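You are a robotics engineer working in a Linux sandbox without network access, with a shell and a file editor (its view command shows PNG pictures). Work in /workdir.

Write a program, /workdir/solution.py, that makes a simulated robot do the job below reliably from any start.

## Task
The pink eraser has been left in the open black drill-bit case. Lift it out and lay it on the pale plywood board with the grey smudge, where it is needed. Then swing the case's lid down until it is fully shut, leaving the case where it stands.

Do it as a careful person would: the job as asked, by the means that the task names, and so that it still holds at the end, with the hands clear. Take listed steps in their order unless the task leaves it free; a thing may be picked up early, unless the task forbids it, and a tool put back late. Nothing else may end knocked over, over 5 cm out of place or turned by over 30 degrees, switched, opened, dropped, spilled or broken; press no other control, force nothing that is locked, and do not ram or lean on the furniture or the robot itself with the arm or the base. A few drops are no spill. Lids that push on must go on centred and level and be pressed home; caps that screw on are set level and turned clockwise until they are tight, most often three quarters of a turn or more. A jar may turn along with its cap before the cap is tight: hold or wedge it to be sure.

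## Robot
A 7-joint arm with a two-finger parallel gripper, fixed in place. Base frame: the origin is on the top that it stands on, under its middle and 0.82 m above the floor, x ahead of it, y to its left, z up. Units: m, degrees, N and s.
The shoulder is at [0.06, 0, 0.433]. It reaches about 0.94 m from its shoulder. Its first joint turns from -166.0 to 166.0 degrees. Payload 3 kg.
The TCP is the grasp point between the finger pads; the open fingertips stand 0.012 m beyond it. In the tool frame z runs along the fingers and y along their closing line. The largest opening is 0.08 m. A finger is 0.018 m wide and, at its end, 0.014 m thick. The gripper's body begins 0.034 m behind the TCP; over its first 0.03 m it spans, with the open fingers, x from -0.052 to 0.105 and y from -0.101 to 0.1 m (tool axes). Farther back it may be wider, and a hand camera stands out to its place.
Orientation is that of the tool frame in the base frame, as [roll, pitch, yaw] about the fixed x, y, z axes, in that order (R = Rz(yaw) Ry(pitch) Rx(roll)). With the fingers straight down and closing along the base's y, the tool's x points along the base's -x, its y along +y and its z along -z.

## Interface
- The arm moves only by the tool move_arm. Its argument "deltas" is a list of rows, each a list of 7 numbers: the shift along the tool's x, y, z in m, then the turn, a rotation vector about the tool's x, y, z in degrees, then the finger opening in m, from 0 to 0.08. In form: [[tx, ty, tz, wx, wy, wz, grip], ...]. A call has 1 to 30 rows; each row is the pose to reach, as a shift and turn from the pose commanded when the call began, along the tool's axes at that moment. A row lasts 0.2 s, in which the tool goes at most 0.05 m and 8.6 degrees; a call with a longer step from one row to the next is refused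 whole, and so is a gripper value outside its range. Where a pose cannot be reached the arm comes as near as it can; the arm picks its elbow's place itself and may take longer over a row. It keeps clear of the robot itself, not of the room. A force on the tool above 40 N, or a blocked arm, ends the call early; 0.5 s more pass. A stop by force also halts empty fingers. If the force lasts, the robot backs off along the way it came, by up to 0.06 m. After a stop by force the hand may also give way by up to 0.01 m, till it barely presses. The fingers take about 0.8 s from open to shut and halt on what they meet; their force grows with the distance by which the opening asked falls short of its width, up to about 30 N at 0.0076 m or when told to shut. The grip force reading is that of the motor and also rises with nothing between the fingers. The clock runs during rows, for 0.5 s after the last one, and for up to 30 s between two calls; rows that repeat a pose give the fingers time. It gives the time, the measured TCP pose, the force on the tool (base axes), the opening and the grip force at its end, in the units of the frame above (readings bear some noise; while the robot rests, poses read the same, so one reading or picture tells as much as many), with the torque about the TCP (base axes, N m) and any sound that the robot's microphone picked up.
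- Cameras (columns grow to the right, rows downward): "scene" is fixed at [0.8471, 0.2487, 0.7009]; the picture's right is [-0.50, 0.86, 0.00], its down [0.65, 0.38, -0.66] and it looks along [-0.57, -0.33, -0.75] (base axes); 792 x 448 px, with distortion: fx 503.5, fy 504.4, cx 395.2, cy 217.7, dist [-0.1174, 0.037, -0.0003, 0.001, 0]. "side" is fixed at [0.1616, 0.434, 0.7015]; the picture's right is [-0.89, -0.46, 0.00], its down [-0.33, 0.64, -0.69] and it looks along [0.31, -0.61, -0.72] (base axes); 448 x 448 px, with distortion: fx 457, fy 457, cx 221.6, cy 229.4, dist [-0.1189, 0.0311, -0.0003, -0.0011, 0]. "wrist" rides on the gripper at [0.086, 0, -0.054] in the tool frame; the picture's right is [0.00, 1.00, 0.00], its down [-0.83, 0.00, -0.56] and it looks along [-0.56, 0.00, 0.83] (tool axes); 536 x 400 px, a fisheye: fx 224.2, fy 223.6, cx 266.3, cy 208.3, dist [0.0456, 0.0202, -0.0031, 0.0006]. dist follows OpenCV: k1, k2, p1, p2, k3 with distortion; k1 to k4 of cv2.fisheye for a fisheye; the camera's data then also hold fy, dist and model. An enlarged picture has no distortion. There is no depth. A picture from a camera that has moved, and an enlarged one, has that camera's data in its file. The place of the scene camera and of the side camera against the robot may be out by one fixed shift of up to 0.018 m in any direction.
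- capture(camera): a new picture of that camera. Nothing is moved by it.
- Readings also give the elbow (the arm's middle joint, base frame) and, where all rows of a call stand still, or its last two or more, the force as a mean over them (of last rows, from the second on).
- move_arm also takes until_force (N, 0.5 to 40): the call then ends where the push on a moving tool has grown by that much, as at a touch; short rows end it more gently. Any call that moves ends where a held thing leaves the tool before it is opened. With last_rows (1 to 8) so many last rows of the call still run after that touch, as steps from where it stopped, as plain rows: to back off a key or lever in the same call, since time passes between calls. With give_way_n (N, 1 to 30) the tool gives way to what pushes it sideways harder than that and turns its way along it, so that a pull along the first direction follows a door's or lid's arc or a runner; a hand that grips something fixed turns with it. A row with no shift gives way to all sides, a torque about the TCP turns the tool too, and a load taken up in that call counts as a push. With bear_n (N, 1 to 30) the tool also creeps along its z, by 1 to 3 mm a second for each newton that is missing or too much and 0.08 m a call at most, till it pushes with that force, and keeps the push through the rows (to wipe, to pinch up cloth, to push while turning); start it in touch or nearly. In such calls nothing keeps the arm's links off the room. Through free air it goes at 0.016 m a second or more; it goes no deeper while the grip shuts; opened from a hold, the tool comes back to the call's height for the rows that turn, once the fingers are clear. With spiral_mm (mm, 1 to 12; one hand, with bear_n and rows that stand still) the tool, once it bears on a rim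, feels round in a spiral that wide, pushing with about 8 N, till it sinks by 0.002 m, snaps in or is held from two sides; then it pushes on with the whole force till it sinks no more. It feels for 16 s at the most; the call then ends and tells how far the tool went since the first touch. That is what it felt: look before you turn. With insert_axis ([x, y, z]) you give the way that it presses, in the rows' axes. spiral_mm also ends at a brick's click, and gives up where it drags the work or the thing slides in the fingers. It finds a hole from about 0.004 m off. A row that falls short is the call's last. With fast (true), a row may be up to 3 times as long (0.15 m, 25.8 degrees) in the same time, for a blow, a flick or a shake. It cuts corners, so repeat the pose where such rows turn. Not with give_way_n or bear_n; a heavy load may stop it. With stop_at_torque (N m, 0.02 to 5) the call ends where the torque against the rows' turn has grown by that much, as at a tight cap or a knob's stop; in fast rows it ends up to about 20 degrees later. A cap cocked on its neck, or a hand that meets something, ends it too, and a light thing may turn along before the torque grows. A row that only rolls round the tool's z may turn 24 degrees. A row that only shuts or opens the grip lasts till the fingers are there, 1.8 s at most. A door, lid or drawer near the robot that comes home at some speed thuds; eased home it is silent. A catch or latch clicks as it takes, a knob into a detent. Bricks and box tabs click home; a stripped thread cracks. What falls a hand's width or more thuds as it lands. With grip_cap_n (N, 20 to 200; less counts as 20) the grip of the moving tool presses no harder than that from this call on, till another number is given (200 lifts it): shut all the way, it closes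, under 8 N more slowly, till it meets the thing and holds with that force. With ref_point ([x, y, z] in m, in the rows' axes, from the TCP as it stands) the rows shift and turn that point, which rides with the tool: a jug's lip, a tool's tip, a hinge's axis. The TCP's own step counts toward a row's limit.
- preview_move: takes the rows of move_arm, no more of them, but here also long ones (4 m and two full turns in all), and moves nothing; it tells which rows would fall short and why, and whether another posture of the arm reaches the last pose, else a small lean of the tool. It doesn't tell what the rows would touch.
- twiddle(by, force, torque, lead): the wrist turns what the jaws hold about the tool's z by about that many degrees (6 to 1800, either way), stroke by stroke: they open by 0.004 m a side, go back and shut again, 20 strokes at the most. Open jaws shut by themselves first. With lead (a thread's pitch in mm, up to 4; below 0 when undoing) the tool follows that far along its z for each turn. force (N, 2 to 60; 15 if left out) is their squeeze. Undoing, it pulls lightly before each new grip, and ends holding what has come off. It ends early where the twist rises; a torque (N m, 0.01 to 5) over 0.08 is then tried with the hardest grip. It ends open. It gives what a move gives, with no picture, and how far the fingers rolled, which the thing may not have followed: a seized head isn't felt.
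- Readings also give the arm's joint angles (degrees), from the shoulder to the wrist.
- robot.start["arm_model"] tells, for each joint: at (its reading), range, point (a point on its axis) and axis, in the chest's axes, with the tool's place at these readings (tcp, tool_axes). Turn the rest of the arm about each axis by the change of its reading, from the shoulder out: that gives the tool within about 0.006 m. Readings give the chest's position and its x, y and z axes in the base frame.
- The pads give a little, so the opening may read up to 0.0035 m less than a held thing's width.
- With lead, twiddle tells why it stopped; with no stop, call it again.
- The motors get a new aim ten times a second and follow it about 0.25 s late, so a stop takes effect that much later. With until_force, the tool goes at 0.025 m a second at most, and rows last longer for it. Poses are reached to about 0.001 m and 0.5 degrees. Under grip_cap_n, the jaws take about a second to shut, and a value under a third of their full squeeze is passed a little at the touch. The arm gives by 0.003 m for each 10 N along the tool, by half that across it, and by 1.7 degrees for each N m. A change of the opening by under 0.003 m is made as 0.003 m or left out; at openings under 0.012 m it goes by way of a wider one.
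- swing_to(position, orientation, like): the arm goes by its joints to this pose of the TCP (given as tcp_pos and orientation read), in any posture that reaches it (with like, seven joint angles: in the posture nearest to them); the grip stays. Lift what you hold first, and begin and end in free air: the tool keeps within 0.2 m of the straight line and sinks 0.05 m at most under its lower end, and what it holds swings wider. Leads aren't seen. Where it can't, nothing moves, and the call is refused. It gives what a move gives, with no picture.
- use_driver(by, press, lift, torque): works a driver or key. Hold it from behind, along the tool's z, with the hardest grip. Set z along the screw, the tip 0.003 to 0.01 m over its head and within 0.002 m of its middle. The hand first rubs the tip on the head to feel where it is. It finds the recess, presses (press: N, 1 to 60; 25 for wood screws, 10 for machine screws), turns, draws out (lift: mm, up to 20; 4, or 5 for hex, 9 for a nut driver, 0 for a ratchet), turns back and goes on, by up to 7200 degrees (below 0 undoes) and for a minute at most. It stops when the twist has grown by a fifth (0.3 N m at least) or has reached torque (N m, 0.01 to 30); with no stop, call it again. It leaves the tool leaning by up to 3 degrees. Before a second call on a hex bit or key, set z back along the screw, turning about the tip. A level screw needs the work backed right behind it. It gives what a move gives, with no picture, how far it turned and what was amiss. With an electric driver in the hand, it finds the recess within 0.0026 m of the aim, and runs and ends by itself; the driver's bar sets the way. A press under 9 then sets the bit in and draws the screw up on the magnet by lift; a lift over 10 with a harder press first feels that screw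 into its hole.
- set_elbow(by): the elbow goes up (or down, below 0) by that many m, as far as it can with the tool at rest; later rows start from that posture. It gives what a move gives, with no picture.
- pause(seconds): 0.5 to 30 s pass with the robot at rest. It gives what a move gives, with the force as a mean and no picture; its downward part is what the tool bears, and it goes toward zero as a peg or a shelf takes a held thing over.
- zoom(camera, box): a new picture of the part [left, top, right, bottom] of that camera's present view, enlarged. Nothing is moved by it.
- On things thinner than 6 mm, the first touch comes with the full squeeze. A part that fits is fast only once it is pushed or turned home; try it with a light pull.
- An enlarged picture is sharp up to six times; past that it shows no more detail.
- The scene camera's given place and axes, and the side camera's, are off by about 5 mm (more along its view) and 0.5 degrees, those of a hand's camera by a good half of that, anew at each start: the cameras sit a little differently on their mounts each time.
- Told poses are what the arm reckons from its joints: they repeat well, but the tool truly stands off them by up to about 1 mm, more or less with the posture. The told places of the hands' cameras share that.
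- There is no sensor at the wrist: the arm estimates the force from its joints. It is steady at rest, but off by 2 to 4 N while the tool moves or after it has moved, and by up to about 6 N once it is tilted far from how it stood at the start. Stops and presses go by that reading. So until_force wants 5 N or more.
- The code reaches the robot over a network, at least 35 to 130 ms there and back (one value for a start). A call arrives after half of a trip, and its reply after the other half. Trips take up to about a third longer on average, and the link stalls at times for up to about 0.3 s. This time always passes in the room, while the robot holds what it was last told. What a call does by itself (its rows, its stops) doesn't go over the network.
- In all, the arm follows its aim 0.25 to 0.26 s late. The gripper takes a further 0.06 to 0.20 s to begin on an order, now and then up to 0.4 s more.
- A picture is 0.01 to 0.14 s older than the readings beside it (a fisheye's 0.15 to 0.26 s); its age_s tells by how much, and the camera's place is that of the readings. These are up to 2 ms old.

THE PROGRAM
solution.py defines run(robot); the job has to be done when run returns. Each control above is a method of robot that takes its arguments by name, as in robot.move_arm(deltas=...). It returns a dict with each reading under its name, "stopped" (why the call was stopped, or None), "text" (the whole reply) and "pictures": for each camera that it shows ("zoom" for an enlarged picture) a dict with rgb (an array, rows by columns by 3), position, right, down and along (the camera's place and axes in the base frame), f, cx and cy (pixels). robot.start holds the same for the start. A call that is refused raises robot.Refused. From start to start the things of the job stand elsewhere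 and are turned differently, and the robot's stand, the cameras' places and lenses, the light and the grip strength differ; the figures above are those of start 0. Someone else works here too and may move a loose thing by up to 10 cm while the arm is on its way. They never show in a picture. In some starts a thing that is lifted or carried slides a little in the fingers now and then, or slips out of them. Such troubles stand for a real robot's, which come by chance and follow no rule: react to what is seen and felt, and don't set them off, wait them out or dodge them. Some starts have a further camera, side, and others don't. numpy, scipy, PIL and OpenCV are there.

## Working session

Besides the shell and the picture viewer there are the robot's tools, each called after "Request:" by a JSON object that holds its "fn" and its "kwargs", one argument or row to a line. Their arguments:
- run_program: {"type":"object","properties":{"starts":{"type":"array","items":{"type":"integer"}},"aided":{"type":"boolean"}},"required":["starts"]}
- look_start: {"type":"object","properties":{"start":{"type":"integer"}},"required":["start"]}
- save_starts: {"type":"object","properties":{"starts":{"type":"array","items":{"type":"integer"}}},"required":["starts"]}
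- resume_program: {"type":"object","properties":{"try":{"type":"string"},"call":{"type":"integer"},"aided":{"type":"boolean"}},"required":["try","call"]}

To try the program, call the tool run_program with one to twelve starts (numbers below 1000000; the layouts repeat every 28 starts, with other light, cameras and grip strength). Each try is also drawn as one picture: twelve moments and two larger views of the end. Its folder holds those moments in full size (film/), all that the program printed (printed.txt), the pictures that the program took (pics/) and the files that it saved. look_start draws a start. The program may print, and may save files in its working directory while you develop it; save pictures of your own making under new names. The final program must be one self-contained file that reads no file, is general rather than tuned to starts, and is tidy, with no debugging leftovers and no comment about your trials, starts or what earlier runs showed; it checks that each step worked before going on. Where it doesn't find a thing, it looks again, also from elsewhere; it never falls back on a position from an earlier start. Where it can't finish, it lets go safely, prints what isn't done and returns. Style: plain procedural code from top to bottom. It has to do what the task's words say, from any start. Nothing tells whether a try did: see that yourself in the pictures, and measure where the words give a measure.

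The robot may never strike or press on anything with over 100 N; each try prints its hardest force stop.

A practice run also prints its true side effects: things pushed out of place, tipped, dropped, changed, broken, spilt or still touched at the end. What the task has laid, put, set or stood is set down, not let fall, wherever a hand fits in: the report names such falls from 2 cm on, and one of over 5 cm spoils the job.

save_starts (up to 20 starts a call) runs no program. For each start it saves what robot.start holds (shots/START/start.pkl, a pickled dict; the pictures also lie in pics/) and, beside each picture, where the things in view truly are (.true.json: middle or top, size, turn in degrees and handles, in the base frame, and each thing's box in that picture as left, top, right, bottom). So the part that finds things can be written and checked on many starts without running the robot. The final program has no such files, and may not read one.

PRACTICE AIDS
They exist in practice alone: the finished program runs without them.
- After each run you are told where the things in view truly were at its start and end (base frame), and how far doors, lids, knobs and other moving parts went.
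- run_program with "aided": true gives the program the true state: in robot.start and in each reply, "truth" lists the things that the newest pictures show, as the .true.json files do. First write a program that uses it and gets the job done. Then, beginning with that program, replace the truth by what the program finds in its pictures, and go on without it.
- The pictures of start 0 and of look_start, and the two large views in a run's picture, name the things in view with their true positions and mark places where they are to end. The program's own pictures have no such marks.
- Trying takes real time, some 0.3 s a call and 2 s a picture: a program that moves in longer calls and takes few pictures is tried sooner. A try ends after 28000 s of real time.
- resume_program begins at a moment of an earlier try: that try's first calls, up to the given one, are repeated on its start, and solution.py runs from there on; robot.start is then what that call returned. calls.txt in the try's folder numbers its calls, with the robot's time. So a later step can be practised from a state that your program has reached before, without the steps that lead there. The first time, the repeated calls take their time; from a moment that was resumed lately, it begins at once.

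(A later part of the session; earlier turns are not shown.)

Request:
{"fn": "run_program", "kwargs": {
  "starts": [101,102,103,104,105,106,107,108,109,110]
}}

```text
start 101: the program ran to its end; ended at 49 s after 35 calls; force stops 0; side effects: none; picture: runs/008_start101/film.png
truly, at the start (base frame, m): pink eraser middle [0.45, 0.05, 0.011], turned 90.0 degrees; plywood layout board middle [0.65, 0.08, 0.006], turned 90.0 degrees; bit case lid middle [0.45, 0.102, 0.049], turned to 120.2 degrees (shut 0.0, open 120.0); drill bit case middle [0.45, 0.05, 0.01], turned 0.0 degrees
truly, at the end (base frame, m): pink eraser middle [0.647, 0.085, 0.019], turned 89.0 degrees; plywood layout board middle [0.651, 0.08, 0.006], turned 90.0 degrees; bit case lid middle [0.449, 0.045, 0.022], turned to -0.0 degrees (shut 0.0, open 120.0); drill bit case middle [0.449, 0.047, 0.01], turned -1.0 degrees; tall pine block middle [0.506, 0.319, 0.076], turned 90.0 degrees; tall pine block middle [0.387, 0.319, 0.076], turned 90.0 degrees; medium pine block middle [0.467, 0.319, 0.051], turned 90.0 degrees; short pine block middle [0.427, 0.319, 0.025], turned 90.0 degrees; medium pine block middle [0.546, 0.319, 0.051], turned 90.0 degrees; medium pine block middle [0.347, 0.319, 0.051], turned 90.0 degrees; tall pine block middle [0.427, 0.358, 0.076], turned 90.0 degrees; medium pine block middle [0.586, 0.319, 0.051], turned 90.0 degrees; tall pine block middle [0.506, 0.358, 0.076], turned 90.0 degrees; medium pine block middle [0.307, 0.319, 0.051], turned 90.0 degrees; medium pine block middle [0.387, 0.358, 0.051], turned 90.0 degrees; short pine block middle [0.467, 0.358, 0.025], turned 90.0 degrees
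truly, parts that move: bit case lid turns from 0 (shut) to 120 (open) degrees: 120.2 at the start, -0 to 120.3 on the way, -0 at the end
The eraser lies on the board and the case is shut.

start 102: the program ran to its end; ended at 54 s after 35 calls; force stops 0; side effects: none; picture: runs/008_start102/film.png
truly, at the start (base frame, m): pink eraser middle [0.35, 0.05, 0.011], turned 90.0 degrees; plywood layout board middle [0.55, 0.08, 0.006], turned 90.0 degrees; bit case lid middle [0.35, 0.102, 0.049], turned to 120.2 degrees (shut 0.0, open 120.0); drill bit case middle [0.35, 0.05, 0.01], turned 0.0 degrees; tall pine block middle [0.406, 0.319, 0.076], turned 90.0 degrees; medium pine block middle [0.486, 0.319, 0.051], turned 90.0 degrees; medium pine block middle [0.446, 0.319, 0.051], turned 90.0 degrees; tall pine block middle [0.605, 0.319, 0.076], turned 90.0 degrees; medium pine block middle [0.566, 0.319, 0.051], turned 90.0 degrees; medium pine block middle [0.367, 0.319, 0.051], turned 90.0 degrees; tall pine block middle [0.643, 0.319, 0.076], turned 90.0 degrees; short pine block middle [0.526, 0.319, 0.025], turned 90.0 degrees; tall pine block middle [0.526, 0.358, 0.076], turned 90.0 degrees; tall pine block middle [0.406, 0.358, 0.076], turned 90.0 degrees; tall pine block middle [0.566, 0.357, 0.076], turned 90.0 degrees
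truly, at the end (base frame, m): pink eraser middle [0.555, 0.083, 0.019], turned 90.0 degrees; plywood layout board middle [0.55, 0.08, 0.006], turned 90.0 degrees; bit case lid middle [0.349, 0.046, 0.022], turned to -0.0 degrees (shut 0.0, open 120.0); drill bit case middle [0.349, 0.048, 0.01], turned 0.0 degrees; tall pine block middle [0.406, 0.319, 0.076], turned 90.0 degrees; tall pine block middle [0.287, 0.319, 0.076], turned 90.0 degrees; medium pine block middle [0.367, 0.319, 0.051], turned 90.0 degrees; short pine block middle [0.327, 0.319, 0.025], turned 90.0 degrees; medium pine block middle [0.446, 0.319, 0.051], turned 90.0 degrees; medium pine block middle [0.247, 0.319, 0.051], turned 90.0 degrees; tall pine block middle [0.327, 0.357, 0.076], turned 90.0 degrees; medium pine block middle [0.486, 0.319, 0.051], turned 90.0 degrees; tall pine block middle [0.406, 0.358, 0.076], turned 90.0 degrees; medium pine block middle [0.207, 0.319, 0.051], turned 90.0 degrees; medium pine block middle [0.247, 0.357, 0.051], turned 90.0 degrees; medium pine block middle [0.168, 0.319, 0.051], turned 90.0 degrees
truly, parts that move: bit case lid turns from 0 (shut) to 120 (open) degrees: 120.2 at the start, -0 to 120.2 on the way, -0 at the end
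The eraser lies on the board and the case is shut.

start 103: the program ran to its end; ended at 55 s after 38 calls; force stops 0; side effects: none; picture: runs/008_start103/film.png
truly, at the start (base frame, m): pink eraser middle [0.35, 0.0, 0.011], turned 90.0 degrees; plywood layout board middle [0.55, 0.03, 0.006], turned 90.0 degrees; bit case lid middle [0.35, 0.052, 0.049], turned to 120.2 degrees (shut 0.0, open 120.0); drill bit case middle [0.35, 0.0, 0.01], turned 0.0 degrees; tall pine block middle [0.605, 0.269, 0.076], turned 90.0 degrees; medium pine block middle [0.566, 0.269, 0.051], turned 90.0 degrees; tall pine block middle [0.643, 0.269, 0.076], turned 90.0 degrees; medium pine block middle [0.486, 0.269, 0.051], turned 90.0 degrees; tall pine block middle [0.566, 0.307, 0.076], turned 90.0 degrees; tall pine block middle [0.526, 0.308, 0.076], turned 90.0 degrees; short pine block middle [0.526, 0.269, 0.025], turned 90.0 degrees; medium pine block middle [0.446, 0.269, 0.051], turned 90.0 degrees; tall pine block middle [0.406, 0.269, 0.076], turned 90.0 degrees; medium pine block middle [0.605, 0.308, 0.051], turned 90.0 degrees; tall pine block middle [0.72, 0.269, 0.076], turned 90.0 degrees; medium pine block middle [0.643, 0.308, 0.051], turned 90.0 degrees
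truly, at the end (base frame, m): pink eraser middle [0.544, 0.032, 0.019], turned 91.0 degrees; plywood layout board middle [0.55, 0.03, 0.006], turned 90.0 degrees; bit case lid middle [0.349, -0.003, 0.022], turned to -0.0 degrees (shut 0.0, open 120.0); drill bit case middle [0.349, -0.001, 0.01], turned 0.0 degrees; tall pine block middle [0.287, 0.269, 0.076], turned 90.0 degrees; tall pine block middle [0.406, 0.269, 0.076], turned 90.0 degrees; medium pine block middle [0.367, 0.269, 0.051], turned 90.0 degrees; short pine block middle [0.327, 0.269, 0.025], turned 90.0 degrees; medium pine block middle [0.247, 0.269, 0.051], turned 90.0 degrees; medium pine block middle [0.446, 0.269, 0.051], turned 90.0 degrees; tall pine block middle [0.327, 0.307, 0.076], turned 90.0 degrees; medium pine block middle [0.207, 0.269, 0.051], turned 90.0 degrees; tall pine block middle [0.406, 0.308, 0.076], turned 90.0 degrees; medium pine block middle [0.486, 0.269, 0.051], turned 90.0 degrees; medium pine block middle [0.247, 0.307, 0.051], turned 90.0 degrees; medium pine block middle [0.168, 0.269, 0.051], turned 90.0 degrees
truly, parts that move: bit case lid turns from 0 (shut) to 120 (open) degrees: 120.2 at the start, -0 to 120.4 on the way, -0 at the end
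The eraser lies on the board and the case is shut.

start 104: the program ran to its end; ended at 51 s after 36 calls; force stops 0; side effects: none; picture: runs/008_start104/film.png
truly, at the start (base frame, m): pink eraser middle [0.35, 0.0, 0.011], turned 90.0 degrees; plywood layout board middle [0.55, 0.03, 0.006], turned 90.0 degrees; bit case lid middle [0.35, 0.052, 0.049], turned to 120.2 degrees (shut 0.0, open 120.0); drill bit case middle [0.35, 0.0, 0.01], turned 0.0 degrees; glue stick spreader middle [0.883, -0.053, 0.018], turned -10.0 degrees; glue board middle [0.872, -0.018, 0.006], turned 20.0 degrees; tall pine block middle [0.605, 0.269, 0.076], turned 90.0 degrees; medium pine block middle [0.566, 0.269, 0.051], turned 90.0 degrees; tall pine block middle [0.643, 0.269, 0.076], turned 90.0 degrees; medium pine block middle [0.486, 0.269, 0.051], turned 90.0 degrees; short pine block middle [0.526, 0.269, 0.025], turned 90.0 degrees; medium pine block middle [0.446, 0.269, 0.051], turned 90.0 degrees; tall pine block middle [0.406, 0.269, 0.076], turned 90.0 degrees; tall pine block middle [0.72, 0.269, 0.076], turned 90.0 degrees; tall pine block middle [0.566, 0.307, 0.076], turned 90.0 degrees; tall pine block middle [0.526, 0.308, 0.076], turned 90.0 degrees
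truly, at the end (base frame, m): pink eraser middle [0.551, 0.033, 0.019], turned 90.0 degrees; plywood layout board middle [0.55, 0.03, 0.006], turned 90.0 degrees; bit case lid middle [0.35, -0.004, 0.022], turned to -0.0 degrees (shut 0.0, open 120.0); drill bit case middle [0.35, -0.002, 0.01], turned 0.0 degrees; tall pine block middle [0.406, 0.269, 0.076], turned 90.0 degrees; tall pine block middle [0.287, 0.269, 0.076], turned 90.0 degrees; medium pine block middle [0.367, 0.269, 0.051], turned 90.0 degrees; short pine block middle [0.327, 0.269, 0.025], turned 90.0 degrees; medium pine block middle [0.446, 0.269, 0.051], turned 90.0 degrees; medium pine block middle [0.247, 0.269, 0.051], turned 90.0 degrees; tall pine block middle [0.327, 0.307, 0.076], turned 90.0 degrees; medium pine block middle [0.486, 0.269, 0.051], turned 90.0 degrees; tall pine block middle [0.406, 0.308, 0.076], turned 90.0 degrees; medium pine block middle [0.207, 0.269, 0.051], turned 90.0 degrees; medium pine block middle [0.287, 0.308, 0.051], turned 90.0 degrees; medium pine block middle [0.247, 0.307, 0.051], turned 90.0 degrees
truly, parts that move: bit case lid turns from 0 (shut) to 120 (open) degrees: 120.2 at the start, -0 to 120.2 on the way, -0 at the end
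The eraser lies on the board and the case is shut.

start 105: the program ran to its end; ended at 69 s after 44 calls; force stops 0; side effects: none; picture: runs/008_start105/film.png
truly, at the start (base frame, m): pink eraser middle [0.45, 0.05, 0.011], turned 90.0 degrees; plywood layout board middle [0.65, 0.08, 0.006], turned 90.0 degrees; bit case lid middle [0.45, 0.102, 0.049], turned to 120.2 degrees (shut 0.0, open 120.0); drill bit case middle [0.45, 0.05, 0.01], turned 0.0 degrees; tall pine block middle [0.387, 0.319, 0.076], turned 90.0 degrees; tall pine block middle [0.506, 0.319, 0.076], turned 90.0 degrees; tall pine block middle [0.427, 0.358, 0.076], turned 90.0 degrees; medium pine block middle [0.467, 0.319, 0.051], turned 90.0 degrees; medium pine block middle [0.347, 0.319, 0.051], turned 90.0 degrees; tall pine block middle [0.506, 0.358, 0.076], turned 90.0 degrees; short pine block middle [0.427, 0.319, 0.025], turned 90.0 degrees; medium pine block middle [0.387, 0.358, 0.051], turned 90.0 degrees; medium pine block middle [0.307, 0.319, 0.051], turned 90.0 degrees; tall pine block middle [0.307, 0.357, 0.076], turned 90.0 degrees; medium pine block middle [0.347, 0.358, 0.051], turned 90.0 degrees; medium pine block middle [0.546, 0.319, 0.051], turned 90.0 degrees
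truly, at the end (base frame, m): pink eraser middle [0.648, 0.09, 0.019], turned 89.0 degrees; plywood layout board middle [0.65, 0.08, 0.006], turned 90.0 degrees; bit case lid middle [0.451, 0.047, 0.022], turned to -0.0 degrees (shut 0.0, open 120.0); drill bit case middle [0.451, 0.049, 0.01], turned 0.0 degrees; tall pine block middle [0.506, 0.319, 0.076], turned 90.0 degrees; tall pine block middle [0.387, 0.319, 0.076], turned 90.0 degrees; medium pine block middle [0.467, 0.319, 0.051], turned 90.0 degrees; short pine block middle [0.427, 0.319, 0.025], turned 90.0 degrees; medium pine block middle [0.546, 0.319, 0.051], turned 90.0 degrees; medium pine block middle [0.347, 0.319, 0.051], turned 90.0 degrees; tall pine block middle [0.427, 0.358, 0.076], turned 90.0 degrees; medium pine block middle [0.586, 0.319, 0.051], turned 90.0 degrees; tall pine block middle [0.506, 0.358, 0.076], turned 90.0 degrees; medium pine block middle [0.307, 0.319, 0.051], turned 90.0 degrees; medium pine block middle [0.347, 0.358, 0.051], turned 90.0 degrees; short pine block middle [0.626, 0.319, 0.025], turned 90.0 degrees
truly, parts that move: bit case lid turns from 0 (shut) to 120 (open) degrees: 120.2 at the start, -0 to 120.5 on the way, -0 at the end
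The eraser lies on the board and the case is shut.

start 106: the program ran to its end; ended at 54 s after 35 calls; force stops 0; side effects: none; picture: runs/008_start106/film.png
truly, at the start (base frame, m): pink eraser middle [0.35, 0.05, 0.011], turned 90.0 degrees; plywood layout board middle [0.55, 0.08, 0.006], turned 90.0 degrees; bit case lid middle [0.35, 0.102, 0.049], turned to 120.2 degrees (shut 0.0, open 120.0); drill bit case middle [0.35, 0.05, 0.01], turned 0.0 degrees; tall pine block middle [0.406, 0.319, 0.076], turned 90.0 degrees; tall pine block middle [0.406, 0.358, 0.076], turned 90.0 degrees; tall pine block middle [0.526, 0.358, 0.076], turned 90.0 degrees; medium pine block middle [0.446, 0.319, 0.051], turned 90.0 degrees; tall pine block middle [0.566, 0.357, 0.076], turned 90.0 degrees; tall pine block middle [0.367, 0.396, 0.076], turned 90.0 degrees; medium pine block middle [0.486, 0.319, 0.051], turned 90.0 degrees; tall pine block middle [0.566, 0.396, 0.076], turned 90.0 degrees; tall pine block middle [0.327, 0.357, 0.076], turned 90.0 degrees; medium pine block middle [0.486, 0.396, 0.051], turned 90.0 degrees; medium pine block middle [0.367, 0.319, 0.051], turned 90.0 degrees; tall pine block middle [0.605, 0.319, 0.076], turned 90.0 degrees
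truly, at the end (base frame, m): pink eraser middle [0.55, 0.087, 0.019], turned 89.0 degrees; plywood layout board middle [0.55, 0.08, 0.006], turned 90.0 degrees; bit case lid middle [0.35, 0.046, 0.022], turned to -0.0 degrees (shut 0.0, open 120.0); drill bit case middle [0.35, 0.048, 0.01], turned -1.0 degrees; tall pine block middle [0.406, 0.319, 0.076], turned 90.0 degrees; tall pine block middle [0.287, 0.319, 0.076], turned 90.0 degrees; medium pine block middle [0.367, 0.319, 0.051], turned 90.0 degrees; short pine block middle [0.327, 0.319, 0.025], turned 90.0 degrees; medium pine block middle [0.446, 0.319, 0.051], turned 90.0 degrees; medium pine block middle [0.247, 0.319, 0.051], turned 90.0 degrees; tall pine block middle [0.327, 0.357, 0.076], turned 90.0 degrees; medium pine block middle [0.486, 0.319, 0.051], turned 90.0 degrees; tall pine block middle [0.406, 0.358, 0.076], turned 90.0 degrees; medium pine block middle [0.207, 0.319, 0.051], turned 90.0 degrees; medium pine block middle [0.247, 0.357, 0.051], turned 90.0 degrees; medium pine block middle [0.168, 0.319, 0.051], turned 90.0 degrees
truly, parts that move: bit case lid turns from 0 (shut) to 120 (open) degrees: 120.2 at the start, -0 to 120.2 on the way, -0 at the end
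The eraser lies on the board and the case is shut.

start 107: the program ran to its end; ended at 82 s after 67 calls; force stops 0; side effects: none; picture: runs/008_start107/film.png
truly, at the start (base frame, m): pink eraser middle [0.45, 0.05, 0.011], turned 90.0 degrees; plywood layout board middle [0.65, 0.08, 0.006], turned 90.0 degrees; bit case lid middle [0.45, 0.102, 0.049], turned to 120.2 degrees (shut 0.0, open 120.0); drill bit case middle [0.45, 0.05, 0.01], turned 0.0 degrees
truly, at the end (base frame, m): pink eraser middle [0.648, 0.081, 0.019], turned 94.0 degrees; plywood layout board middle [0.65, 0.08, 0.006], turned 90.0 degrees; bit case lid middle [0.451, 0.047, 0.022], turned to -0.0 degrees (shut 0.0, open 120.0); drill bit case middle [0.451, 0.049, 0.01], turned 0.0 degrees; tall pine block middle [0.506, 0.319, 0.076], turned 90.0 degrees; tall pine block middle [0.387, 0.319, 0.076], turned 90.0 degrees; medium pine block middle [0.467, 0.319, 0.051], turned 90.0 degrees; short pine block middle [0.427, 0.319, 0.025], turned 90.0 degrees; medium pine block middle [0.546, 0.319, 0.051], turned 90.0 degrees; medium pine block middle [0.347, 0.319, 0.051], turned 90.0 degrees; tall pine block middle [0.427, 0.358, 0.076], turned 90.0 degrees; medium pine block middle [0.586, 0.319, 0.051], turned 90.0 degrees; tall pine block middle [0.506, 0.358, 0.076], turned 90.0 degrees; medium pine block middle [0.307, 0.319, 0.051], turned 90.0 degrees; medium pine block middle [0.387, 0.358, 0.051], turned 90.0 degrees; medium pine block middle [0.347, 0.358, 0.051], turned 90.0 degrees
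truly, parts that move: bit case lid turns from 0 (shut) to 120 (open) degrees: 120.2 at the start, -0 to 120.3 on the way, -0 at the end
The eraser did not get to the board in the hand; picking it up again.
There is no room for the fingers beside the eraser.
The eraser did not get to the board in the hand; picking it up again.
The eraser lies on the board and the case is shut.

start 108: the program ran to its end; ended at 91 s after 68 calls; force stops 0; side effects: none; picture: runs/008_start108/film.png
truly, at the start (base frame, m): pink eraser middle [0.45, 0.05, 0.011], turned 90.0 degrees; plywood layout board middle [0.65, 0.08, 0.006], turned 90.0 degrees; bit case lid middle [0.45, 0.102, 0.049], turned to 120.2 degrees (shut 0.0, open 120.0); drill bit case middle [0.45, 0.05, 0.01], turned 0.0 degrees; tall pine block middle [0.506, 0.319, 0.076], turned 90.0 degrees
truly, at the end (base frame, m): pink eraser middle [0.647, 0.08, 0.019], turned 89.0 degrees; plywood layout board middle [0.651, 0.08, 0.006], turned 90.0 degrees; bit case lid middle [0.451, 0.047, 0.022], turned to -0.0 degrees (shut 0.0, open 120.0); drill bit case middle [0.451, 0.049, 0.01], turned 0.0 degrees; tall pine block middle [0.506, 0.319, 0.076], turned 90.0 degrees; tall pine block middle [0.387, 0.319, 0.076], turned 90.0 degrees; medium pine block middle [0.467, 0.319, 0.051], turned 90.0 degrees; short pine block middle [0.427, 0.319, 0.025], turned 90.0 degrees; medium pine block middle [0.546, 0.319, 0.051], turned 90.0 degrees; medium pine block middle [0.347, 0.319, 0.051], turned 90.0 degrees; tall pine block middle [0.427, 0.358, 0.076], turned 90.0 degrees; medium pine block middle [0.586, 0.319, 0.051], turned 90.0 degrees; tall pine block middle [0.506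, 0.358, 0.076], turned 90.0 degrees; medium pine block middle [0.307, 0.319, 0.051], turned 90.0 degrees; medium pine block middle [0.387, 0.358, 0.051], turned 90.0 degrees; medium pine block middle [0.347, 0.358, 0.051], turned 90.0 degrees
truly, parts that move: bit case lid turns from 0 (shut) to 120 (open) degrees: 120.2 at the start, -0 to 120.2 on the way, -0 at the end
The eraser did not get to the board in the hand; picking it up again.
The fingers missed the eraser; looking again.
The eraser lies on the board and the case is shut.

start 109: the program ran to its end; ended at 68 s after 45 calls; force stops 0; side effects: none; picture: runs/008_start109/film.png
truly, at the start (base frame, m): pink eraser middle [0.3, 0.0, 0.011], turned 90.0 degrees; plywood layout board middle [0.5, 0.03, 0.006], turned 90.0 degrees; bit case lid middle [0.3, 0.052, 0.049], turned to 120.2 degrees (shut 0.0, open 120.0); drill bit case middle [0.3, 0.0, 0.01], turned 0.0 degrees; tall pine block middle [0.356, 0.269, 0.076], turned 90.0 degrees; medium pine block middle [0.436, 0.269, 0.051], turned 90.0 degrees; medium pine block middle [0.396, 0.269, 0.051], turned 90.0 degrees; tall pine block middle [0.476, 0.308, 0.076], turned 90.0 degrees; tall pine block middle [0.356, 0.308, 0.076], turned 90.0 degrees; tall pine block middle [0.516, 0.307, 0.076], turned 90.0 degrees; medium pine block middle [0.516, 0.269, 0.051], turned 90.0 degrees; tall pine block middle [0.555, 0.269, 0.076], turned 90.0 degrees; medium pine block middle [0.317, 0.269, 0.051], turned 90.0 degrees; short pine block middle [0.476, 0.269, 0.025], turned 90.0 degrees; medium pine block middle [0.436, 0.346, 0.051], turned 90.0 degrees; short pine block middle [0.436, 0.308, 0.025], turned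 90.0 degrees
truly, at the end (base frame, m): pink eraser middle [0.498, 0.036, 0.019], turned 89.0 degrees; plywood layout board middle [0.5, 0.03, 0.006], turned 90.0 degrees; bit case lid middle [0.297, -0.003, 0.022], turned to -0.0 degrees (shut 0.0, open 120.0); drill bit case middle [0.297, -0.001, 0.01], turned -1.0 degrees; tall pine block middle [0.237, 0.269, 0.076], turned 90.0 degrees; tall pine block middle [0.356, 0.269, 0.076], turned 90.0 degrees; medium pine block middle [0.317, 0.269, 0.051], turned 90.0 degrees; short pine block middle [0.277, 0.269, 0.025], turned 90.0 degrees; medium pine block middle [0.197, 0.269, 0.051], turned 90.0 degrees; medium pine block middle [0.396, 0.269, 0.051], turned 90.0 degrees; tall pine block middle [0.277, 0.307, 0.076], turned 90.0 degrees; medium pine block middle [0.157, 0.269, 0.051], turned 90.0 degrees; medium pine block middle [0.436, 0.269, 0.051], turned 90.0 degrees; tall pine block middle [0.356, 0.308, 0.076], turned 90.0 degrees; medium pine block middle [0.118, 0.269, 0.051], turned 90.0 degrees; medium pine block middle [0.197, 0.307, 0.051], turned 90.0 degrees
truly, parts that move: bit case lid turns from 0 (shut) to 120 (open) degrees: 120.2 at the start, -0 to 120.3 on the way, -0 at the end
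The eraser lies on the board and the case is shut.

start 110: the program ran to its end; ended at 57 s after 36 calls; force stops 0; side effects: none; picture: runs/008_start110/film.png
truly, at the start (base frame, m): pink eraser middle [0.35, 0.0, 0.011], turned 90.0 degrees; plywood layout board middle [0.55, 0.03, 0.006], turned 90.0 degrees; bit case lid middle [0.35, 0.052, 0.049], turned to 120.2 degrees (shut 0.0, open 120.0); drill bit case middle [0.35, 0.0, 0.01], turned 0.0 degrees; tall pine block middle [0.526, 0.308, 0.076], turned 90.0 degrees; tall pine block middle [0.566, 0.307, 0.076], turned 90.0 degrees; tall pine block middle [0.406, 0.269, 0.076], turned 90.0 degrees; tall pine block middle [0.406, 0.308, 0.076], turned 90.0 degrees; medium pine block middle [0.486, 0.269, 0.051], turned 90.0 degrees; tall pine block middle [0.605, 0.269, 0.076], turned 90.0 degrees; tall pine block middle [0.566, 0.346, 0.076], turned 90.0 degrees; medium pine block middle [0.446, 0.269, 0.051], turned 90.0 degrees; medium pine block middle [0.566, 0.269, 0.051], turned 90.0 degrees; medium pine block middle [0.486, 0.346, 0.051], turned 90.0 degrees; tall pine block middle [0.643, 0.269, 0.076], turned 90.0 degrees; short pine block middle [0.526, 0.269, 0.025], turned 90.0 degrees
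truly, at the end (base frame, m): pink eraser middle [0.553, 0.034, 0.019], turned 90.0 degrees; plywood layout board middle [0.55, 0.03, 0.006], turned 90.0 degrees; bit case lid middle [0.35, -0.003, 0.022], turned to -0.0 degrees (shut 0.0, open 120.0); drill bit case middle [0.35, -0.001, 0.01], turned 0.0 degrees; tall pine block middle [0.406, 0.269, 0.076], turned 90.0 degrees; tall pine block middle [0.287, 0.269, 0.076], turned 90.0 degrees; medium pine block middle [0.367, 0.269, 0.051], turned 90.0 degrees; short pine block middle [0.327, 0.269, 0.025], turned 90.0 degrees; medium pine block middle [0.446, 0.269, 0.051], turned 90.0 degrees; medium pine block middle [0.247, 0.269, 0.051], turned 90.0 degrees; tall pine block middle [0.327, 0.307, 0.076], turned 90.0 degrees; medium pine block middle [0.486, 0.269, 0.051], turned 90.0 degrees; tall pine block middle [0.406, 0.308, 0.076], turned 90.0 degrees; medium pine block middle [0.207, 0.269, 0.051], turned 90.0 degrees; medium pine block middle [0.247, 0.307, 0.051], turned 90.0 degrees; medium pine block middle [0.168, 0.269, 0.051], turned 90.0 degrees
truly, parts that move: bit case lid turns from 0 (shut) to 120 (open) degrees: 120.2 at the start, -0 to 120.2 on the way, -0 at the end
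The eraser lies on the board and the case is shut.
```

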